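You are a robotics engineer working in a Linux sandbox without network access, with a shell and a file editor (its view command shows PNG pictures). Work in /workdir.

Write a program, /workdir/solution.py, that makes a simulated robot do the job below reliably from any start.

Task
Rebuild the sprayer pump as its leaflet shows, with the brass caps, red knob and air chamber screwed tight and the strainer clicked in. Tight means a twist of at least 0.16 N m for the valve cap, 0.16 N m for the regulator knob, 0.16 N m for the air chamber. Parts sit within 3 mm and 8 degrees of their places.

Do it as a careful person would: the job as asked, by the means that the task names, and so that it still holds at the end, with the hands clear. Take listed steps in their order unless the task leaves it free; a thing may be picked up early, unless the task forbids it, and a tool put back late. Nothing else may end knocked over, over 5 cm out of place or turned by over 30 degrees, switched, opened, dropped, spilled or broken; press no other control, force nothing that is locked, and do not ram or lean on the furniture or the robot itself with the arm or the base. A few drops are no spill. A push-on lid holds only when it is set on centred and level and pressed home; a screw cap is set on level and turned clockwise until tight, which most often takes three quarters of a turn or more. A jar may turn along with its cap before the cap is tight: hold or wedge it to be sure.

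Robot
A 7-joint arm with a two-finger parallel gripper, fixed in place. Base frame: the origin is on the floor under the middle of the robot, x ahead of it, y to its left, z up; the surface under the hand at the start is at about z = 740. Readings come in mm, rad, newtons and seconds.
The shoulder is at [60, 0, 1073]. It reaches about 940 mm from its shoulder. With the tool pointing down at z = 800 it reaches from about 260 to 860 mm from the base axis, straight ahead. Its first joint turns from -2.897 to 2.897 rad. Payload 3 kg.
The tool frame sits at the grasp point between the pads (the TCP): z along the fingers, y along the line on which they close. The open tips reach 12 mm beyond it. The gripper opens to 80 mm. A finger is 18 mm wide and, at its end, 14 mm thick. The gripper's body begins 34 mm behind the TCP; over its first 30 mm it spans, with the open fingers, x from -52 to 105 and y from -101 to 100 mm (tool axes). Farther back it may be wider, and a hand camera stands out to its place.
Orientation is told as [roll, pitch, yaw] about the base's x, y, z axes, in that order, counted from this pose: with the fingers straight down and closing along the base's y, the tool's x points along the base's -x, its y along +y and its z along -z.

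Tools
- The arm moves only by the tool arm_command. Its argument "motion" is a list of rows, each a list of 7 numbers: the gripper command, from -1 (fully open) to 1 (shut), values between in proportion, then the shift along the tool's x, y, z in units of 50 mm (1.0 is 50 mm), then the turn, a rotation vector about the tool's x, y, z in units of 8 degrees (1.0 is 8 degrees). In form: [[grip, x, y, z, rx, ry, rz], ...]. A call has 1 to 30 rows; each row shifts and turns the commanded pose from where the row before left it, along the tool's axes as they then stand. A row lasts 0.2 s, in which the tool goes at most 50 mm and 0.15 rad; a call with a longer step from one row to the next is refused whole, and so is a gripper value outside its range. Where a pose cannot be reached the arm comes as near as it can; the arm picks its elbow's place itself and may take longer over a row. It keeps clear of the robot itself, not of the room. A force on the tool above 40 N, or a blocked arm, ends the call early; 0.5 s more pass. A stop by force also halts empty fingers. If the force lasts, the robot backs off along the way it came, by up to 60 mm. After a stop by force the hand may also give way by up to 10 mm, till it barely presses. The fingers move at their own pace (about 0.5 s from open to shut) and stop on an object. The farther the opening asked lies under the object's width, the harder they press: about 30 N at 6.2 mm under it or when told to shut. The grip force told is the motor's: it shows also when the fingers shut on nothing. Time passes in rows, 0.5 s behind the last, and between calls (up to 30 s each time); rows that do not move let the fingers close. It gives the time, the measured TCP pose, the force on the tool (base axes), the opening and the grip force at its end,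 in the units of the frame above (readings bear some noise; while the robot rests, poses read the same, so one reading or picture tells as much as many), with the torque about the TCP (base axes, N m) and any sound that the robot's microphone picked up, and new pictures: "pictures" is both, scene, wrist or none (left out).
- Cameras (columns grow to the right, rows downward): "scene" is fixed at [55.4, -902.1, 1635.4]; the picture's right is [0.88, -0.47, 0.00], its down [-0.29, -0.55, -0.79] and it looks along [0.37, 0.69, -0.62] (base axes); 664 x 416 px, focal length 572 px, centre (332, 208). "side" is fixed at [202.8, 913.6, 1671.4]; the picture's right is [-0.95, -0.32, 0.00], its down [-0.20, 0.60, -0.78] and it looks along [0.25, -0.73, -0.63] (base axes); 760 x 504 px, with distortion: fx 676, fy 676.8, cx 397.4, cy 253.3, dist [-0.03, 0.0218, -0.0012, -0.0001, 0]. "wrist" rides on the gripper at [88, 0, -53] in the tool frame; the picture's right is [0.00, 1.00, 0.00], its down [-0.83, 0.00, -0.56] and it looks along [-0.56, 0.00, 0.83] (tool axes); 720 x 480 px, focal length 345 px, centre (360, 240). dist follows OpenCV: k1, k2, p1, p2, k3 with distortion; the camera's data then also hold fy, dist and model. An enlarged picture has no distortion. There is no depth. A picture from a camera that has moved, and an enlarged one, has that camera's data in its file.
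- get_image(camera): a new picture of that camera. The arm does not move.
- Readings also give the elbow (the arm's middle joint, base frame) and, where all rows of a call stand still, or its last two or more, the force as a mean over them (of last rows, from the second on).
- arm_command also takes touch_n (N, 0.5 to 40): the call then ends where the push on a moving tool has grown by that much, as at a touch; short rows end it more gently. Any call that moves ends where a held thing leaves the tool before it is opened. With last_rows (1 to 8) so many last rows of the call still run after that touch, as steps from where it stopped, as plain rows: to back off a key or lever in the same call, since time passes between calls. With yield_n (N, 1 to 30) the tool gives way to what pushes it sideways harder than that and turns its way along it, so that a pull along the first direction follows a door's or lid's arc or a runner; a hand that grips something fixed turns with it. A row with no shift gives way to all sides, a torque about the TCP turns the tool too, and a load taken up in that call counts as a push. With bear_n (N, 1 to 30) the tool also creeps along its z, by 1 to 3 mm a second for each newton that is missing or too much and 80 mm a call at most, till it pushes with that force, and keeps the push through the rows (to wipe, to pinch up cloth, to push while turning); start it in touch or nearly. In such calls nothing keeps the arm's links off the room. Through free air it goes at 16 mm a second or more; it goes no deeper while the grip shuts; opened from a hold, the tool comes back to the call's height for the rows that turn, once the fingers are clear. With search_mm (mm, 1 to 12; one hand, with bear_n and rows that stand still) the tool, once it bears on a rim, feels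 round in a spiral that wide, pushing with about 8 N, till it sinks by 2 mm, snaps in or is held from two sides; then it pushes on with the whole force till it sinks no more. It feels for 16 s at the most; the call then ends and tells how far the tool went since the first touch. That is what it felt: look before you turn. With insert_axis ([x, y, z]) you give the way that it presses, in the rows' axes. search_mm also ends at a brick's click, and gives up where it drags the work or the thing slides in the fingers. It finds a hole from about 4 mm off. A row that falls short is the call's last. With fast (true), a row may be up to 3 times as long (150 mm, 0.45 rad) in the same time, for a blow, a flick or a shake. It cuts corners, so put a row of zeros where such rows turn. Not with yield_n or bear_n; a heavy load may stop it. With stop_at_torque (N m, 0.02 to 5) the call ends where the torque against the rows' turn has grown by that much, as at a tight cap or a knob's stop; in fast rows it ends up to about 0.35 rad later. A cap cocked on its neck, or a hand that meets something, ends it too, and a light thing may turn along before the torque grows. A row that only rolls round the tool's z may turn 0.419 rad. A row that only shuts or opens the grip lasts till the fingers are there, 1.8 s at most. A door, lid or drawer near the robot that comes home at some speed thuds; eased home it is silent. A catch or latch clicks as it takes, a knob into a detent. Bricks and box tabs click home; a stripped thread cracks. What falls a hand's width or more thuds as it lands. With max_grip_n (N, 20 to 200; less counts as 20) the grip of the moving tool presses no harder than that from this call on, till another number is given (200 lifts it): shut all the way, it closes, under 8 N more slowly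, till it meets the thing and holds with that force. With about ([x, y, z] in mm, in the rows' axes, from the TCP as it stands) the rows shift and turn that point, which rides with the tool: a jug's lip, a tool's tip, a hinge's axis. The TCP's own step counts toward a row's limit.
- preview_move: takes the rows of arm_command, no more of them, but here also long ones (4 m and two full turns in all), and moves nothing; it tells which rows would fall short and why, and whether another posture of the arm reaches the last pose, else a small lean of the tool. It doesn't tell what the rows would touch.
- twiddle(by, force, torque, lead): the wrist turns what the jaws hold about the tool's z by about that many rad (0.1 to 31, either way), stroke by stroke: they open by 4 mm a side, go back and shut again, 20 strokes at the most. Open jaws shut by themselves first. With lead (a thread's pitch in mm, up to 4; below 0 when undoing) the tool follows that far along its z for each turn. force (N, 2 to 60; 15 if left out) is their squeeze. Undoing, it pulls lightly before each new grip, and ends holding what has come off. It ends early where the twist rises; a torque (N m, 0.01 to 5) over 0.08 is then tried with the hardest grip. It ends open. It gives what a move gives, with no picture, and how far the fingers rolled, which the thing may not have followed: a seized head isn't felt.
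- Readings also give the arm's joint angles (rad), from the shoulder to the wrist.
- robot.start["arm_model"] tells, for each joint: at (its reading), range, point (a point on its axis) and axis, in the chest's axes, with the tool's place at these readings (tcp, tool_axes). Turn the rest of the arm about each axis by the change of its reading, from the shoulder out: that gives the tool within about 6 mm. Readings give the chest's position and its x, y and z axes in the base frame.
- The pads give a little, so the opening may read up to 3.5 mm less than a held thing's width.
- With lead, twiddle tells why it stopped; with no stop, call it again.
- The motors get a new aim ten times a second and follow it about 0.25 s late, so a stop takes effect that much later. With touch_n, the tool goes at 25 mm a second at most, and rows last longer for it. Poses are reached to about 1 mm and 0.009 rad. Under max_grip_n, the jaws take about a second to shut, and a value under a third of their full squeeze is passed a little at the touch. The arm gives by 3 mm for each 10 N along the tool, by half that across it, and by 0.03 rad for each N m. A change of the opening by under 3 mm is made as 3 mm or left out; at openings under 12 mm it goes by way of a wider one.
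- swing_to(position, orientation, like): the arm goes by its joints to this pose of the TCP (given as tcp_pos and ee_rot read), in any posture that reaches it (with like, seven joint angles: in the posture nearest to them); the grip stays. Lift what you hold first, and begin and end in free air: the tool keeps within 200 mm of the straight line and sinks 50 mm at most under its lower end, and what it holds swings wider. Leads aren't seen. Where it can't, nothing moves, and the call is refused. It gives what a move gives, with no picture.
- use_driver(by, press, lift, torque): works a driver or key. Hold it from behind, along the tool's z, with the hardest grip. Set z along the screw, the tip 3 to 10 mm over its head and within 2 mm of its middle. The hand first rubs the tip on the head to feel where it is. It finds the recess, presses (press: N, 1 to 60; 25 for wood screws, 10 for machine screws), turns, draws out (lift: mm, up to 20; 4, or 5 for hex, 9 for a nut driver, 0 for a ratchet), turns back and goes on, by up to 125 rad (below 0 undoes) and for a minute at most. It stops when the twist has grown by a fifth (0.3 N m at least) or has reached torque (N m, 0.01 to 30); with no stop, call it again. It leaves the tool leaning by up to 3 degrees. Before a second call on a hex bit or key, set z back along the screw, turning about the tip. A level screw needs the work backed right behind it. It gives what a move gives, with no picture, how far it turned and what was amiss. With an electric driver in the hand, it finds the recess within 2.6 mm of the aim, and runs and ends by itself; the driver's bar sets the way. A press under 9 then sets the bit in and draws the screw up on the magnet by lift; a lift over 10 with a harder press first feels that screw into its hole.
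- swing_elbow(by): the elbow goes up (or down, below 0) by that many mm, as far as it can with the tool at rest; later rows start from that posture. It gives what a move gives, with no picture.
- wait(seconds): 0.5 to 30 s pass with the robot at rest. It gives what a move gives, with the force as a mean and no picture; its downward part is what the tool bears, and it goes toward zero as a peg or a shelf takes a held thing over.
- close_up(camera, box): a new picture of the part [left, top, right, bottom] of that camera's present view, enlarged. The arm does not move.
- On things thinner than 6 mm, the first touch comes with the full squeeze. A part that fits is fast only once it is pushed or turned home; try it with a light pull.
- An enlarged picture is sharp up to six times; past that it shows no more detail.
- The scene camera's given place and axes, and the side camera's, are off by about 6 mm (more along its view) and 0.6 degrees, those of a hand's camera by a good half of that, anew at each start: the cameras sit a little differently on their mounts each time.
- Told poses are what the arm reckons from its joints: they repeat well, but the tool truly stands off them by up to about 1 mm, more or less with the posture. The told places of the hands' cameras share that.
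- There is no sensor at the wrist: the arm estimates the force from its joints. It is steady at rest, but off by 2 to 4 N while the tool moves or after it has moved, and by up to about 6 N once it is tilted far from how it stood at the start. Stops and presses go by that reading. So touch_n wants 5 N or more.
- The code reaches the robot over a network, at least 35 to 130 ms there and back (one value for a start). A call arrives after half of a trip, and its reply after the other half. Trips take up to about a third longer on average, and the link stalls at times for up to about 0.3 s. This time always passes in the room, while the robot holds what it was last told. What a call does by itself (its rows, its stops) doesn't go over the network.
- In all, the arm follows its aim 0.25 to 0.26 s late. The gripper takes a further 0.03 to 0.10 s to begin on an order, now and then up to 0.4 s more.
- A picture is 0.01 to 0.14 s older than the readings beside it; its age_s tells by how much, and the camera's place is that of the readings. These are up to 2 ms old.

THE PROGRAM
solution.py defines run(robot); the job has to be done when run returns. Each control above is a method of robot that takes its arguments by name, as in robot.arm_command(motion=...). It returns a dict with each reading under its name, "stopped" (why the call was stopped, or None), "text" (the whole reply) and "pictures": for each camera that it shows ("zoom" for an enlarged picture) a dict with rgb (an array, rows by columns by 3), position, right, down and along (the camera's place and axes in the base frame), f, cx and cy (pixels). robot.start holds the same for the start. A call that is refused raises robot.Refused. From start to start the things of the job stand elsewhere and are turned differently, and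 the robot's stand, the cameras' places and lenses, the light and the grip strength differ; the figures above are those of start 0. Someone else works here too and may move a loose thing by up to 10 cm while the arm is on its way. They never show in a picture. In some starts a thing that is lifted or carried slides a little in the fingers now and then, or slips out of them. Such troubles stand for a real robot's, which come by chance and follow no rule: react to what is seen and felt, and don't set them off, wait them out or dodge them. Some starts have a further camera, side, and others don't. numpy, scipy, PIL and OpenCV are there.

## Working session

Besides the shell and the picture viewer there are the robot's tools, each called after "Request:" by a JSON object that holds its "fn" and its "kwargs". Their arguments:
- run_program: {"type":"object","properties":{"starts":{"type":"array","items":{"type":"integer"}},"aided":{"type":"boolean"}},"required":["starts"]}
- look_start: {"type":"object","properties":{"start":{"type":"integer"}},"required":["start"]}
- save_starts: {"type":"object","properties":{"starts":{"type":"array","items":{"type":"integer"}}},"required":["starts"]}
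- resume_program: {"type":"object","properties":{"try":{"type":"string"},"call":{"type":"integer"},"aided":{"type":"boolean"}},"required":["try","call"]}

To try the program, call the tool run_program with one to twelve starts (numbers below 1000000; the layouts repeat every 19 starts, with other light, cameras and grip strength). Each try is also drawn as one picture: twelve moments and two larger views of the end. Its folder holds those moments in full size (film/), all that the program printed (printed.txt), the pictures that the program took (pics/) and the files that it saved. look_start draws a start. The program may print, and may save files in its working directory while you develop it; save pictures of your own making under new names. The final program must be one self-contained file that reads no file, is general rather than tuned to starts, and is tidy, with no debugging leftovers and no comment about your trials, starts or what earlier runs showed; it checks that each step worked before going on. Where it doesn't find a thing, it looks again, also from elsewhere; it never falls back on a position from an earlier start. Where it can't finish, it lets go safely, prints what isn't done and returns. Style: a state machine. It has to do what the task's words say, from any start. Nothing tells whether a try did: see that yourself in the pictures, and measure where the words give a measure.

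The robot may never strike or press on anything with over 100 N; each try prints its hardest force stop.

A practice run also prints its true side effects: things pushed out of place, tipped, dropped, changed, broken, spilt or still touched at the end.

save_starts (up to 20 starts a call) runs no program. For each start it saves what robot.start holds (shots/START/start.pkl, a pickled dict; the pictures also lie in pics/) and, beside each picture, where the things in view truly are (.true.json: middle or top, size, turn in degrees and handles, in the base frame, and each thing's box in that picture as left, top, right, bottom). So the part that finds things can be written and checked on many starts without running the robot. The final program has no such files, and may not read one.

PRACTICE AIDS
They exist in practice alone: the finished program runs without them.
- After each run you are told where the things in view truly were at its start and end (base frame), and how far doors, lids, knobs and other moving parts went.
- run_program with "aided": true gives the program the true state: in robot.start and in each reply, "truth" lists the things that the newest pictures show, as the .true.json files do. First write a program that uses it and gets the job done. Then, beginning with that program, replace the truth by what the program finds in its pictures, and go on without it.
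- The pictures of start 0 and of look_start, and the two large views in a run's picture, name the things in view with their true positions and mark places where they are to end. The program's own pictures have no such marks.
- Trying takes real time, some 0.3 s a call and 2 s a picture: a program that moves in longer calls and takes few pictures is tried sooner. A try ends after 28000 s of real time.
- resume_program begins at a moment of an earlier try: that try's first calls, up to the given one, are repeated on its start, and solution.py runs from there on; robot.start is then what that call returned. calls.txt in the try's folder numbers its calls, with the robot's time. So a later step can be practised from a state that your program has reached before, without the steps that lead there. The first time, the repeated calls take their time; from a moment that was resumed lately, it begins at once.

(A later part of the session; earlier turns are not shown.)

```bash
cd /workdir && wc -l src/*.py && cat build.sh && cat dev/log.py
```

```text
    96 src/10_core.py
   227 src/20_arm.py
    82 src/30_view.py
   142 src/35_parts.py
   122 src/40_pump.py
   315 src/45_station.py
   130 src/50_bench.py
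    51 src/55_stray.py
   332 src/60_plan.py
   618 src/70_job.py
  2115 total
#!/bin/bash
cd /workdir; cat src/*.py > dev/lib.py; cat dev/lib.py "$@" > solution.py

# ---- dev hooks
import pickle, traceback, zlib
_LOG=open('log.txt','w'); _TR=open('trace.txt','w'); _REC=[]; _SEARCH=[]
def L(*a): _LOG.write(' '.join(str(x) for x in a).replace(', ',',')+'\n'); _LOG.flush()
_print=print
def print(*a):
    if 'not done' not in str(a[0]): L('!!',_JOB[0].robot.n,*a); _print(str(a[0])[:110])
def R(x,n=1): return np.round(np.asarray(x,float),n).tolist()
KNOWN=('text','pictures','truth','stopped','joint angles','joints allow a turn about the tool\'s z of','elbow','chest position','chest axes','time_s','tcp_pos','ee_rot','wrist_force','ft_torque','opening','gripper_force','mean force','stops so far','strokes')
class Spy:
    def __init__(s,r): s.r=r; s.start=r.start; s.Refused=r.Refused; s.n=0; s.truth=[]
    def __getattr__(s,name):
        def call(**k):
            rep=getattr(s.r,name)(**k); s.n+=1
            if rep.get('pictures'): s.truth=rep.get('truth') or []
            if 'tcp_pos' in rep:
                _TR.write(f"{s.n} {rep['time_s']} {name} {[a for a in k if a!='motion']} {rep['tcp_pos']} {rep['ee_rot']} o{rep['opening']} g{rep['gripper_force']} F{rep['wrist_force']} T{rep['ft_torque']} j{R(rep['joint angles'],2)}\n".replace(', ',',')); _TR.flush()
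                ex={a:b for a,b in rep.items() if a not in KNOWN and not a.startswith('stopped in')}
                st=rep.get('stopped'); st=None if st and 'as much as was asked' in st else st
                if st or ex: L(f'  #{s.n} {name}',str(st)[:110],str(ex)[:260])
            return rep
        return call
def _near(job,kind,c):
    T=[t for t in job.robot.truth if t['name']==kind.name]
    t=min(T,key=lambda t:np.linalg.norm(np.array(t['centre'])-c)) if T else None
    return t if t and np.linalg.norm(np.array(t['centre'])-c)<40 else None
def _keep(self,what,p,v,t=None,**more):
    arm=self.arm; _REC.append(dict(what=what,n=self.robot.n,kind=p.kind.name,pic=v.picture,mount=self.mount,cast=self.cast,pos=arm.pos,axes=arm.axes,opening=arm.opening,centre=p.centre,axis=p.axis,truth=t,**more))
def _note(self,what,sight=None):
    arm=self.arm; s=f'{what} z{arm.pos[2]:.1f} o{arm.opening} F{R(arm.force,0)}'
    if what=='pre':
        p=self.part; q,ag=fit_resting(p,[sight]); t=_near(self,q.kind,q.centre)
        s=f'pre {self.grasp.purpose.name} at{R(p.centre,0)} m{p.match:.2f} y{self.grasp.pose[3]-bearing(arm.pos):.1f} p{self.grasp.pose[4]:.1f} fit{R((q.centre-p.centre)[:2])} {ag:.2f} sh{sight.shown_share(p):.2f} co{sight.colour_share(p):.2f} truth{t and R(np.array(t["centre"])-p.centre)}'
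        _keep(self,what,p,sight.view,t)
    if what=='exam':
        p=self.part; t=_near(self,p.kind,p.centre); _keep(self,what,p,sight.view,t)
        if p.upright and not (t and t['tilt']>20): return
        s=f'exam axis{R(p.axis)} m{p.match:.2f} truth{t and (R(np.array(t["centre"])-p.centre),t["tilt"])}'
    if what in ('over','down'):
        p=self.carried(); S=self.sight_of(p,8.0); t=_near(self,p.kind,p.centre)
        q,ag=fit_outline(p,[S],arm.axes.T[[0,2]],spread=1.0)
        s=f'{what} o{arm.opening} fit{R(((q.centre-p.centre)@arm.axes)[[0,2]])} {ag:.2f} sh{S.shown_share(p):.2f} co{S.colour_share(p):.2f} truth{t and (R((np.array(t["centre"])-p.centre)@arm.axes),t["tilt"])}'
        _keep(self,what,p,S.view,t)
    if what.startswith('check'):
        p=self.fitted_part(); t=_near(self,p.kind,p.centre); s=f'{what} truth{t and (R(np.array(t["centre"])-p.centre),t["tilt"])}'
        _keep(self,'check',p,self.check_view,t)
    if what=='search':
        views,cloud=sight; pump=self.bench.pump; m=None if cloud is None else cloud.mean(0)
        T=[(R(pump.local(np.array(t['centre'])),0),t['tilt']) for t in self.robot.truth if t['name']==self.part.kind.name and apart(t['centre'],pump.origin)<230 and not any(np.linalg.norm(t['centre']-f.centre)<3 for f in self.bench.fitted)]
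        s=f'search {None if m is None else (len(cloud),R(pump.local(m),0))} truth{T}'.replace('.0','')
        _SEARCH.append(dict(n=self.robot.n,kind=self.part.kind.name,pics=[v.picture for v in views],before=[v.picture for _,v in self.first_looks],fitted=[(p.kind.name,p.centre) for p in self.bench.fitted],loose=[(p.kind.name,p.centre,p.axis) for p in self.bench.loose],truth=T))
    if what=='plan':
        g=self.grasp; s='plan '+(f'at{R(self.bench.pump.local(g.pose[:3]),0)} y{wrap(g.pose[3]-self.bench.pump.heading):.1f} p{g.pose[4]:.1f} w{g.span:.0f} o{g.opening}' if g else 'NONE')
    if what.startswith('tight'): s+=f' twist {arm.twist:.2f}'
    L(f'{arm.reply["time_s"]:.0f}s #{self.robot.n}',(self.part.kind.name.split()[-1] if self.part else ''),s)
Job.note=_note
_JOB=[None]
def setup(job): pass
def run(robot):
    job=_JOB[0]=Job(Spy(robot)); job.seed=zlib.crc32(np.asarray(robot.start['pictures']['wrist']['rgb']).tobytes()); setup(job)
    try: job.run()
    except Exception: L(traceback.format_exc()); _print(traceback.format_exc()[-400:])
    L('END',len(job.todo))
    pickle.dump(dict(rec=_REC,search=_SEARCH,pump=job.bench and (job.bench.pump.origin,job.bench.pump.heading),leaflet=job.bench and (job.bench.leaflet.foot,job.bench.leaflet.turn)),open('rec.pkl','wb'))
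```

```bash
cd /workdir && cat src/70_job.py
```

```text
# ------------------------------------------------------------------------------------- the job

VALVES = ("valve 1", "valve 2", "valve 3")
STEPS = ([(kind, port) for kind in (SEAT, BALL) for port in (*VALVES, "regulator")]
         + [(kind, port) for kind in (CAGE, CAP) for port in VALVES]
         + [(PLUNGER, "regulator"), (SPRING, "regulator"), (KNOB, "regulator"), (STRAINER, "inlet"),
            (RING, "chamber"), (CHAMBER, "chamber")])
# The height of each kind's foot over the table once it is fitted.
HOME = {SEAT: 22.2, BALL: 28.3, CAGE: 31.2, CAP: 35.0, PLUNGER: 43.8, SPRING: 54.3, KNOB: 42.0, STRAINER: 26.1,
        RING: 35.3, CHAMBER: 39.0}
# The height of the foot at which the hand stops, for the kinds that are then turned or pressed home.
SET_ON = {CAP: 40.0, KNOB: 48.0, CHAMBER: 44.3, STRAINER: 27.3}
SCREWED = (CAP, KNOB, CHAMBER)
DROPPED = (SEAT, BALL, CAGE, RING)      # these are let go with the fingertips on the port's rim
# What a sunken part shows once it is home: circles that have or lack a colour.
# Each is (colour, least likeness, height, radius, whether it has the colour).
MARKS = {SEAT: (("blue", 0.0, 9.0, 8.5, True), ("blue", 0.3, 9.0, 13.5, False), ("blue", 0.7, 4.5, 2.0, False)),
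         BALL: (("blue", 0.0, 2.9, 6.7, False),),
         RING: (("black", -0.95, 3.0, 17.5, True), ("black", 0.0, 11.7, 13.0, False))}
SEATED = 2.0            # a held part that stays higher than this over its place has met something
LEAD = 2.0              # the pitch of the threads
STROKE = (-1.5, 1.0)    # the last joint's angles between which the hand turns a part, well clear of its ends
STROKES = 14            # far more than any of the threads takes
TWIST = 0.3             # N m; what the threads are tightened to
LEAST_TWIST = 0.2       # N m; what they must then be felt to bear
PATIENCE = 12           # setbacks in one step before the job is given up
# Camera places (pump's frame), yaws and pitches.
PORT_VIEWS = (((-70.0, 0.0, 200.0), 0.0, 0.0), ((20.0, -75.0, 240.0), 1.5, 0.5), ((-10.0, 0.0, 290.0), 0.0, 0.3),
              ((20.0, 75.0, 240.0), -1.5, 0.5))
TABLE_VIEWS = ([((-5.0, y, 330.0), 0.0, 0.0) for y in (300.0, 20.0, -270.0)]
               + [((-200.0, y, 380.0), 0.0, 0.38) for y in (-270.0, 20.0, 300.0)])
FURTHER_VIEWS = ([((x, y, 260.0), 1.57, 0.45) for x, y in ((-120.0, 330.0), (60.0, 330.0), (60.0, 130.0), (-120.0, 130.0))]
                 + [((x, y, 260.0), 1.57, 0.45) for x, y in ((-120.0, -90.0), (60.0, -90.0), (60.0, -330.0), (-120.0, -330.0))]
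                 + [((-280.0, y, 300.0), 0.0, 0.45) for y in (-400.0, -130.0, 150.0)])


class State(Enum):
    FIND_PUMP = auto()      # locates the pump and calibrates the hand camera on its ports
    SURVEY = auto()         # looks the table over for the loose parts
    CHOOSE = auto()         # picks out the part to take next
    EXAMINE = auto()        # measures it from close by
    PICK = auto()           # takes it
    PUT_DOWN = auto()       # stands it up, or puts it where it is easier to get at
    INSERT = auto()         # brings it to its port
    SCREW = auto()          # turns it tight
    PRESS = auto()          # pushes it till it clicks
    CHECK = auto()          # makes sure that it is home
    NUDGE = auto()          # helps a seat or the ring down if it has stuck on the way
    TAKE_OFF = auto()       # takes any other part off again if it is not home
    SEARCH = auto()         # looks for a part that has fallen on the pump
    RESCUE = auto()         # takes it from there
    RECOVER = auto()        # gets the hand clear after a setback
    LEAVE = auto()          # lets go and goes up
    END = auto()


class Job:
    """The state machine: each state is a method that gives the next state."""

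    def __init__(self, robot):
        self.robot, self.arm, self.kinematics = robot, Arm(robot), Kinematics(robot.start)
        self.mount, self.cast = np.zeros(6), View(robot.start["pictures"]["wrist"]).colour_cast()
        self.bench = self.planner = None
        self.calibrated = self.surveyed = False
        self.first_looks = []               # poses round the pump, with what they showed before any part was touched
        self.todo, self.setbacks = list(STEPS), 0
        self.part = self.grasp = None       # the part in question and how it is taken
        self.out_of_turn = False            # whether it is only moved, before its own step is due
        self.doubted = None                 # where it stood when it last seemed to have been moved
        self.held = None                    # the same part in the tool's frame, while it is in the hand
        self.at_port = False                # whether it may have been left at its port
        self.fast = False                   # whether it has been felt to be tight, or heard to click
        self.lost_at = None                 # where to look first for a part that has gone
        self.tried = []                     # the yaws at which the hand has tried to rescue it

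    def run(self):
        state = State.FIND_PUMP
        while state is not State.END:
            try:
                state = getattr(self, state.name.lower())()
            except (Trouble, self.robot.Refused) as trouble:
                print(f"{state.name.lower()}: {trouble}")
                self.arm.take_stock()
                self.setbacks += 1
                state = State.END if state is State.LEAVE else State.RECOVER
            if self.setbacks > PATIENCE and state not in (State.LEAVE, State.END):
                state = State.LEAVE
        for kind, port in self.todo:
            print(f"not done: the {kind.name} at the {port} port")

    # ---- looking and moving

    def picture(self):
        return View(self.robot.get_image(camera="wrist")["pictures"]["wrist"], self.mount, self.cast)

    def zoom(self, points, margin=0.0):
        """An enlarged picture of some points and what lies within a margin round them."""
        eye = self.arm.pos + self.arm.axes @ (CAMERA_AT + CAMERA_AXES @ self.mount[:3])
        seen = (points - eye) @ self.arm.axes @ CAMERA_AXES
        wide = self.robot.start["pictures"]["wrist"]
        pixels = (wide["cx"], wide["cy"]) + wide["f"] * seen[:, :2] / seen[:, 2:]
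        pad, size = wide["f"] * margin / seen[:, 2].mean(), np.array(np.shape(wide["rgb"])[1::-1])
        low = np.clip(pixels.min(axis=0) - pad, 0, size - 40)
        high = np.clip(pixels.max(axis=0) + pad, low + 40, size)
        reply = self.robot.close_up(camera="wrist", box=[int(v) for v in (*low, *high)])
        return View(reply["pictures"]["zoom"], self.mount, self.cast)

    def sight_of(self, part, margin):
        return self.bench.sight(self.zoom(part.points(), margin), self.arm.opening)

    def travel(self, goal, opening=None, rest=2):
        """Goes to a pose over everything in the way."""
        arm = self.arm
        widest = max(arm.opening, opening or 0.0)
        poses = self.planner.route(arm.aim, goal, widest, self.held)
        if poses is None:
            self.withdraw()
            poses = self.planner.route(arm.aim, goal, widest, self.held)
        if poses is None:
            raise Trouble("there is no free way")
        step = 45.0 if self.held is None else 30.0
        if poses[0][2] > arm.aim[2] + 1.0:
            arm.follow(poses[0], step=20.0)
        arm.width = arm.width if opening is None else opening
        if poses[-1][2] > goal[2] + 1.0:
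            arm.follow(*poses, step=step, rest=1)
            arm.follow(goal, step=15.0, rest=rest)
        else:
            arm.follow(*poses, goal, step=step, rest=rest)

    def withdraw(self):
        """Goes up and swings the arm into an easy posture."""
        arm = self.arm
        arm.rise(max(TABLE_Z + 210.0 - arm.aim[2], 1.0), step=20.0)
        arm.aim = make_pose(level(bearing(arm.pos)) * 500.0 + UP * (TABLE_Z + 260.0), bearing(arm.pos))
        arm.anchor(self.kinematics.solve(arm.aim))

    def look_at(self, spot, height, yaw=None):
        """Takes the camera over a spot, and there lets the arm regain its usual posture.

        After a setback it stands off to one side or another, since a glare may have spoilt the last look.
        """
        arm = self.arm
        yaw = bearing(spot) + np.clip(arm.aim[3] - bearing(spot), -1.6, 3.2) if yaw is None else yaw
        off = level(2.4 * self.setbacks / 0.5) * 25.0 * (self.setbacks > 1.0)
        self.travel(self.planner.look_pose(spot, yaw, 60.0, height, off), 60.0)
        posture = self.kinematics.solve(arm.aim)
        if posture is not None and abs(posture - arm.joints).max() > 0.35:
            arm.anchor(posture)

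    def hover(self, eye, yaw, pitch):
        """Takes the camera to a place high over the table, drawn in as far as the reach demands."""
        pump = self.bench.pump
        pose = camera_pose(pump.place(eye), pump.heading + yaw, pitch)
        for _ in range(20):
            if self.kinematics.solve(pose + (*level(bearing(pose)) * 15.0, 0.0, 0.0)) is not None:
                break
            pose[:3] -= 10.0 * level(bearing(pose))
        self.travel(pose, 80.0)

    def carried(self):
        """The held part, in the base frame."""
        return in_room(self.held, self.arm.pos, self.arm.axes)

    def release(self, width):
        """Lets the held part go and rises clear of it."""
        arm, top = self.arm, self.carried().points()[:, 2].max()
        arm.open(width)
        self.held = None
        arm.rise(max(top + TIP + 8.0 - arm.pos[2], 8.0))

    def fitted_part(self, step=None):
        """The part of a step, by default of the present one, where it is to end."""
        kind, port = step or self.todo[0]
        return Part.resting(kind, self.bench.pump.rim(port), UP, self.bench.pump.origin[2] + HOME[kind])

    def over_port(self, height, yaw, opening):
        """Brings the empty fingertips to a height over the rim of the present step's port."""
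        rim = self.bench.pump.rim(self.todo[0][1])
        self.travel(make_pose(rim + UP * (height + TIP), yaw_at(rim, yaw)), opening)
        return rim

    # ---- finding things

    def find_pump(self):
        arm = self.arm
        arm.rise(max(TABLE_Z + 200.0 - arm.aim[2], 1.0), step=30.0)
        arm.anchor()
        views = [View(self.robot.start["pictures"][camera]) for camera in ("wrist", "scene")]
        if self.setbacks:
            side = (0.0, 0.5, -0.5)[self.setbacks % 3]
            arm.follow(make_pose(at_height(level(side) * 520.0, 1120.0), side), rest=2)
            views = [self.picture(), View(self.robot.get_image(camera="scene")["pictures"]["scene"])]
        _, pump = max(map(spot_pump, views), key=lambda found: found[0])
        if pump is None:
            raise Trouble("the pump is not in sight")
        self.bench = Bench(pump)
        self.planner, views, self.first_looks = Planner(self.kinematics, self.bench), [], []
        for eye, yaw, pitch in PORT_VIEWS:
            self.hover(eye, yaw, pitch)
            views.append(self.zoom(pump.place(corners((-65.0, -105.0, 20.0), (65.0, 105.0, 55.0)))))
            self.first_looks.append((arm.aim.copy(), self.picture()))
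        pump, mount, agree = calibrate(views, pump)
        if agree < 0.7:
            raise Trouble("the pump's ports are not where they seemed")
        for _, view in self.first_looks:
            view.remount(mount)
        self.bench.pump, self.mount, self.calibrated, self.setbacks = pump, mount, True, 0
        return State.SURVEY

    def survey(self):
        """Looks where a part was lost, then over the table, then from other sides, till no part is missing."""
        bench, places = self.bench, TABLE_VIEWS + FURTHER_VIEWS
        if not self.surveyed:
            views = []
            for place in TABLE_VIEWS:
                self.hover(*place)
                views.append(self.picture())
            bench.leaflet = Leaflet.find([Sight(view, 80.0) for view in views[:3]], bench.pump)
            for view in views:
                bench.update(bench.sight(view, 80.0))
            self.surveyed, places = True, FURTHER_VIEWS
        if self.lost_at is not None:
            spot, self.lost_at = at_height(self.lost_at, bench.pump.origin[2]), None
            self.look_at(spot, 280.0)
            bench.update(bench.sight(self.picture(), 60.0))
        for place in places:
            if not bench.missing():
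                break
            self.hover(*place)
            bench.update(bench.sight(self.picture(), 80.0))
        return State.CHOOSE

    def choose(self):
        """Takes on the easiest part of the kind that is due, or else one that has to be moved first."""
        if not self.todo:
            return State.LEAVE
        planner, (kind, _) = self.planner, self.todo[0]
        stock = self.bench.stock(kind)
        if not stock:
            self.bench.refuted, self.at_port = [], True     # it may have fallen into its place
            self.setbacks += 1
            raise Trouble(f"no {kind.name} is in sight")

        def options(parts, shift_only):
            self.out_of_turn = shift_only
            return [(grasp, part) for part in parts if (grasp := planner.grasp(part, shift_only=shift_only))]

        found = (options(self.walled_in_later(), True) or options(stock, False)
                 or options([blocker for part in stock for blocker in planner.blockers(part)], True))
        if found:
            self.grasp, self.part = max(found, key=lambda o: (o[0].purpose is Purpose.FIT, o[0].merit + o[1].trust))
        else:
            print(f"no {kind.name} seems within reach")
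            self.grasp, self.part, self.out_of_turn, planner.thorough = None, stock[0], False, True
            self.setbacks += 1
            if self.setbacks > 2.0 and kind in self.bench.upset:
                return self.lose(self.part.centre)
        return State.EXAMINE

    def walled_in_later(self):
        """The parts of the last steps that the arm could not get at over the tall knob and strainer."""
        if self.setbacks > 3 or (KNOB, "regulator") not in self.todo[1:]:
            return []
        later = Planner(self.kinematics, replace(self.bench, loose=[], fitted=[self.fitted_part(step) for step in STEPS[:-1]]))
        return [part for kind in (STRAINER, CHAMBER) for part in self.bench.stock(kind) if later.grasp(part) is None]

    def examine(self):
        """Looks at the chosen part and its neighbours from close by, and plans the grasp anew."""
        bench, guess, yaw = self.bench, self.part, self.grasp and self.grasp.pose[3]
        self.look_at(guess.centre, 180.0, yaw)
        bench.update(bench.sight(self.picture(), self.arm.opening))
        sight = self.sight_of(guess, 22.0)
        found = [part for part in find_parts(sight, bench) if part.match > 0.4 and overlap(part, guess)]
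        bench.swap([part for part in bench.loose if overlap(part, guess)])
        if not found:
            print(f"the {guess.kind.name} is not where it was")
            bench.refuted.append(guess)
< truncated lines 280-286 >
... = -UP
        self.note("exam", sight)
        bench.swap([], [part])
        if self.part.kind is not guess.kind:
            self.setbacks += 0.5
            return State.SURVEY
        self.grasp = self.planner.grasp(self.part, yaw, self.out_of_turn)
        return State.PICK if self.grasp else State.CHOOSE

    # ---- handling a part

    def pick(self):
        part = self.part
        self.come_over()
        sight = self.sight_of(part, 12.0)
        self.bench.hide_foreground(sight, part)
        self.note("pre", sight)
        if has_moved(part, sight) and (self.doubted is None or apart(self.doubted, part.centre) > 1.5):
            print(f"the {part.kind.name} seems to have been moved")
            self.doubted = part.centre
            self.setbacks += 0.5
            return State.EXAMINE
        self.straddle()
        self.lift()
        return State.INSERT if self.grasp.purpose is Purpose.FIT else State.PUT_DOWN

    def come_over(self):
        """Brings the open fingers just over the part."""
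        grasp = self.grasp
        clear = self.bench.terrain(4.0).shortfall(placed(hand_points(grasp.opening), grasp.pose))
        above = max(clear, self.part.points()[:, 2].max() - grasp.pose[2] + TIP + 6.0)
        self.travel(raised(grasp.pose, above), grasp.opening)

    def straddle(self):
        """Lowers them round it. For the flat ring they go on till they touch what it lies on."""
        arm = self.arm
        if arm.lower(self.grasp.pose[2] + 2.0, 9.0, 5.0):
            raise Trouble("the fingers have met something")
        arm.rise(-2.0, rest=1)
        arm.settle(self.grasp.pose[:3], 0.4)
        if self.part.kind is RING:
            arm.land(self.part.bottom + lowest_tip(arm.aim[4]) - 1.5, 6.0)
            arm.ease_off()

    def lift(self):
        arm, part = self.arm, self.part
        if not arm.close(self.grasp.span):
            raise Trouble(f"the fingers hold no {part.kind.name}")
        self.held = in_hand(part, arm.pos, arm.axes)
        if abs(self.held.centre[1]) < RING_WALL / 2:
            self.held.centre[1] = 0.0           # the fingers have centred it
        self.bench.swap([part])
        arm.rise(12.0, step=6.0)

    def put_down(self):
        arm = self.arm
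        pose = self.planner.put_down(self.held, self.grasp.purpose, arm.aim)
        self.travel(raised(pose, 10.0))
        self.note("down")
        arm.lower(pose[2] - 0.5, 6.0, 1.5)
        part = self.planner.come_to_rest(self.carried(), self.grasp.purpose)
        self.release(self.grasp.opening + 2.0)
        self.bench.swap([], [part])
        self.setbacks += 0.5
        return State.CHOOSE

    def insert(self):
        arm, bench, (kind, port) = self.arm, self.bench, self.todo[0]
        rim, reach = bench.pump.rim(port), self.held.at(0.0)[2]
        entry = max([rim[2]] + [part.at(part.kind.height)[2] for part in bench.fitted if apart(part.centre, rim) < 10.0])
        foot = bench.pump.origin[2] + SET_ON.get(kind, HOME[kind])
        if kind in DROPPED:
            foot = max(foot, rim[2] + TIP - reach)
        opening = 16.0 if kind is RING else max(self.grasp.span + 6.0, 2.0 * NECK_RADIUS + 5.0 if kind in DROPPED else 0.0)
        pose = self.planner.stance(self.held, at_height(rim, foot), opening, arm.aim[3])
        self.travel(raised(pose, entry - foot + 13.0), rest=1)
        self.note("over")
        if kind in (SEAT, RING):
            pose[:3] -= self.shift_in_hand()
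        pose, arm.heard, self.at_port = self.spoil(pose), "", True
        if not arm.lower(pose[2] + entry - foot + 2.0, 9.0, 4.0):
            arm.follow(make_pose(at_height(pose, arm.aim[2]), pose[3]), rest=1)
            arm.settle(raised(pose, entry - foot + 1.5)[:3], 0.25)
        high = arm.land(pose[2] - 2.0) - pose[2]
        self.note(f"in high {high:.1f}")
        if high > SEATED and kind is not RING:
            arm.feel_for_hole(8.0, 5.0)
            high = arm.land(pose[2] - 2.0) - pose[2]
            self.note(f"felt high {high:.1f} off {(arm.pos - pose[:3])[:2].round(1)}")
            if high > SEATED:
                raise Trouble(f"the {kind.name} does not go in")
        if kind is STRAINER:
            return State.PRESS
        arm.ease_off()
        if kind in SCREWED:
            return State.SCREW
        self.release(opening)
        return State.CHECK

    def shift_in_hand(self):
        """By how much the ring has shifted in the fingers. A seat that has shifted would jam, so it is taken anew."""
        part = self.carried()
        seen, agree = fit_outline(part, [self.sight_of(part, 8.0)], np.eye(3)[:2], spread=2.5)
        shift = seen.centre - part.centre
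        self.note(f"shift {(shift @ self.arm.axes)[:2].round(1)} {agree:.2f}")
        if part.kind is RING:
            return shift * (agree > 0.35)
        if (agree < 0.6 or np.linalg.norm(shift) > 1.8) and self.setbacks < 3:
            raise Trouble("the seat has slid in the fingers")
        return np.zeros(3)

    def screw(self):
        arm, part = self.arm, self.carried()
        self.held, arm.span, tight, stops = None, None, False, 0
        for _ in range(STROKES):
            if arm.twiddle(by=float(max(STROKE[1] - arm.joints[6], 0.3)), force=20.0, torque=TWIST, lead=LEAD):
                tight, stops = arm.feel_twist(LEAST_TWIST), stops + 1
                self.note(f"tight {tight}")
            arm.open(self.grasp.span + 9.0)
            if tight or stops > 2:
                break
            arm.roll_to(STROKE[0])
        arm.rise(part.at(part.kind.height)[2] + TIP + 10.0 - arm.pos[2])
        arm.aim[4] = 0.0
        arm.anchor()
        self.fast = tight
        return State.CHECK

    def press(self):
        arm, start = self.arm, self.arm.aim.copy()
        while "snap" not in arm.heard and arm.force[2] < 31.0 and arm.aim[2] > start[2] - 20.0:
            arm.push(1.5, rest=2)
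        self.note(f"pressed {arm.heard}")
        arm.ease_off()
        self.fast = "snap" in arm.heard
        if not self.fast:
            raise Trouble("the strainer has not clicked")
        self.release(self.grasp.span + 6.0)
        return State.CHECK

    def check(self):
        part = self.fitted_part()
        high = self.look_into_port(part) if part.kind in MARKS else self.feel_for_top(part)
        if abs(high) < 2.3 and (self.fast or part.kind not in (*SCREWED, STRAINER)):
            self.bench.fitted.append(part)
            self.todo.pop(0)
            self.setbacks, self.at_port, self.fast, self.planner.thorough, self.tried = 0, False, False, False, []
            return State.CHOOSE
        self.setbacks += 1
        self.part = replace(part, centre=part.centre + UP * max(high, 0.0))
        print(f"the {part.kind.name} is not {'home' if high > -2.3 else 'at its port'}")
        if high <= -2.3 or part.kind is RING or self.setbacks % 5.0 >= 4.0:
            return self.lose(part.centre)
        return State.NUDGE if part.kind in MARKS else State.TAKE_OFF

    def look_into_port(self, part):
        """By how much a sunken part seems too high: 0 if it is home, far below that if it is not there."""
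        rim = self.bench.pump.rim(self.todo[0][1])
        slant = 0.47 if part.kind is RING else 10.0 / (rim[2] - self.bench.pump.origin[2] - BORE_FLOOR)
        for turn in (0.0, 1.2):
            yaw = yaw_at(rim, self.arm.aim[3] - np.copysign(turn, self.arm.aim[3] - bearing(rim)))
            self.travel(camera_pose(rim + 185.0 * (UP - slant * level(yaw)), yaw, 0.0), 60.0)
            view = self.check_view = self.zoom(part.points(), 22.0)
            shares = mark_shares(part, rim, view)
            self.note(f"check {np.round(shares, 2)} {port_share(part, rim, view):.2f}")
            if min(shares) > 0.7:
                return 0.0
        return rim[2] - part.bottom if part.kind is not BALL and port_share(part, rim, view) > 0.08 else -np.inf

    def feel_for_top(self, part):
        """By how much the top of a part that stands out of its port is too high."""
        arm, top = self.arm, part.at(part.kind.height)
        rim = self.bench.pump.rim(self.todo[0][1])
        if apart(arm.pos, top) > 10.0 or abs(arm.aim[4]) > 0.1:
            self.over_port(top[2] - rim[2] + 25.0, bearing(top), arm.opening)
        arm.width = 0.0
        arm.follow(make_pose(at_height(top, arm.aim[2]), arm.aim[3]), rest=3)
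        high = arm.land(top[2] + TIP - 5.0, 6.0) - TIP - top[2]
        self.note(f"touch {high:.1f}")
        arm.rise(15.0)
        arm.anchor()
        return high

    def nudge(self):
        """Centres the ring between the fingers, from two sides, or presses a seat in with them shut."""
        arm, heading = self.arm, self.bench.pump.heading
        if self.part.kind is RING:
            for yaw in (heading - np.pi / 4, heading + np.pi / 4):
                rim = self.over_port(12.0, yaw, 54.0)
                arm.land(rim[2] + TIP - 7.0)
                arm.open(2.0 * RING.radius - 1.0)
                arm.open(50.0)
                arm.rise(20.0)
        else:
            rim = self.over_port(16.0, heading + 0.8 * (self.setbacks % 3.0 - 1.0), 0.0)
            arm.land(rim[2] + TIP - 1.0, 14.0)
            self.note("poked")
            arm.rise(rim[2] + TIP + 15.0 - arm.aim[2], step=5.0)
            arm.anchor()
        return State.CHECK

    def take_off(self):
        """Takes a part that is not home off its port again."""
        arm, part = self.arm, self.part
        self.bench.swap([], [part])
        self.grasp = self.planner.grasp(part)
        if self.grasp is None:
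            return State.LEAVE
        self.grasp.purpose = Purpose.SHIFT
        self.come_over()
        self.straddle()
        if part.kind in SCREWED:
            for _ in range(2):
                if arm.twiddle(by=-31.0, force=30.0, lead=-LEAD):
                    break
            part.centre[2] += arm.pos[2] - self.grasp.pose[2]
        self.lift()
        self.at_port = False
        arm.rise(25.0)
        arm.aim[4] = 0.0
        arm.anchor()
        return State.PUT_DOWN

    # ---- setbacks and the end

    def lose(self, spot):
        """Notes where the part was last known to be; gives the state in which to look for it."""
        self.lost_at, self.at_port = spot, False
        self.bench.upset.add(self.part.kind)
        return State.SEARCH if apart(spot, self.bench.pump.origin) < 220.0 else State.SURVEY

    def search(self):
        bench, kind, views = self.bench, self.part.kind, []
        for pose, _ in self.first_looks:
            self.travel(pose, 80.0)
            views.append(self.picture())
        cloud = find_stray(kind, [view for _, view in self.first_looks], views, bench)
        self.note("search", (views, cloud))
        if cloud is None:
            return State.SURVEY
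        self.part = Part.resting(kind, cloud.mean(axis=0), UP, cloud[:, 2].min())
        if kind is RING and apart(self.part.centre, self.fitted_part().centre) < 9.0:
            return State.NUDGE
        bench.swap([part for part in bench.loose if apart(part.centre, self.part.centre) < kind.radius + 6.0])
        self.planner.thorough = True
        self.grasp = self.planner.fishing(kind, cloud, self.tried)
        self.note("plan")
        return State.SURVEY if self.grasp is None else State.RESCUE

    def rescue(self):
        arm, grasp = self.arm, self.grasp
        self.tried.append(grasp.pose[3])
        self.travel(raised(grasp.pose, 45.0), grasp.opening)
        high = arm.land(grasp.pose[2] - 4.0, 7.0) - grasp.pose[2]
        arm.ease_off()
        self.note(f"landed {high:.1f}")
        self.held, self.lost_at = in_hand(self.part, arm.pos, arm.axes), None
        if high > 6.0 or not arm.seize():
            arm.span = None
            raise Trouble(f"the fingers hold no {self.part.kind.name}")
        self.note("seized")
        return State.PUT_DOWN

    def recover(self):
        arm = self.arm
        if not self.calibrated:
            return State.FIND_PUMP
        if self.held is not None and arm.holding():
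            arm.rise(25.0)
            arm.anchor()
            self.at_port = False
            if self.grasp.purpose is Purpose.FIT or self.setbacks > 3:
                self.grasp.purpose = Purpose.SHIFT
            return State.PUT_DOWN
        spot, lost, self.held = arm.pos, self.held is not None, None
        if lost and self.part.kind is self.todo[0][0] and apart(spot, self.fitted_part().centre) < 45.0:
            self.at_port = True
        arm.open(max(arm.opening + 6.0, 36.0 if self.at_port else 25.0))
        arm.rise(max(self.bench.pump.origin[2] + 130.0 - arm.pos[2], 10.0), step=15.0)
        arm.anchor(self.kinematics.solve(arm.aim))
        return State.CHECK if self.at_port else self.lose(spot) if lost else State.SURVEY

    def leave(self):
        arm = self.arm
        if arm.holding():
            arm.lower(TABLE_Z + TIP, 6.0, 3.0)
        arm.open(arm.opening + 12.0)
        arm.rise(max(TABLE_Z + 200.0 - arm.pos[2], 10.0), step=20.0)
        return State.END

    def note(self, *what):
        pass

    def spoil(self, pose):
        return pose


def has_moved(part, sight):
    """Whether a sight shows that a part is no longer where it was measured."""
    if sight.shown_share(part) < 0.4:
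        return False
    seen, agree = fit_resting(part, [sight])
    shifted = apart(seen.centre, part.centre) > 2.5 or seen.axis @ part.axis < 0.99
    return sight.colour_share(part) < 0.45 or (agree > 0.5 and shifted)


def hollow_share(part, view):
    """How much of the edge of its threaded hole a standing cap or knob shows on top: none, unless it is upside down."""
    light = np.log(cv2.GaussianBlur(view.rgb, (0, 0), 1.0).sum(axis=2) + 24.0)
    rings = [sample(light, view.project(part.rings([(part.kind.height, radius)], 36))) for radius in np.arange(12.0, 17.1, 0.25)]
    return float(np.mean(np.max(np.subtract(rings[4:], rings[:-4]), axis=0) > 0.07))


def mark_shares(part, rim, view):
    """For each mark of a part that is home, how much of it a view shows, of what the port's neck leaves to be seen."""
    like, shares = likeness(view), []
    for colour, least, height, radius, wanted in MARKS[part.kind]:
        pixels = view.project(part.rings([(height, radius)], 48))
        crossing = np.linalg.norm(view.on_plane(pixels, rim[2]) - rim, axis=1)
        seen = crossing > min(NECK_RADIUS + 0.5, radius - 1.0) if part.kind is RING else crossing < BORE_RADIUS - 2.5
        shares.append(float(np.mean((sample(like[colour], pixels[seen]) > least) == wanted)))
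    return shares


def port_share(part, rim, view):
    """The share of a port's mouth, or for the ring of its surroundings, that has a part's colour."""
    radii = np.arange(12.0, 22.0) if part.kind is RING else np.arange(1.0, 11.0)
    pixels = view.project(rim + np.vstack([circle(32) * radius for radius in radii]))
    return float(np.mean(sample(likeness(view)[part.kind.pieces[0][0]], pixels) > 0.5))


def run(robot):
    Job(robot).run()
```

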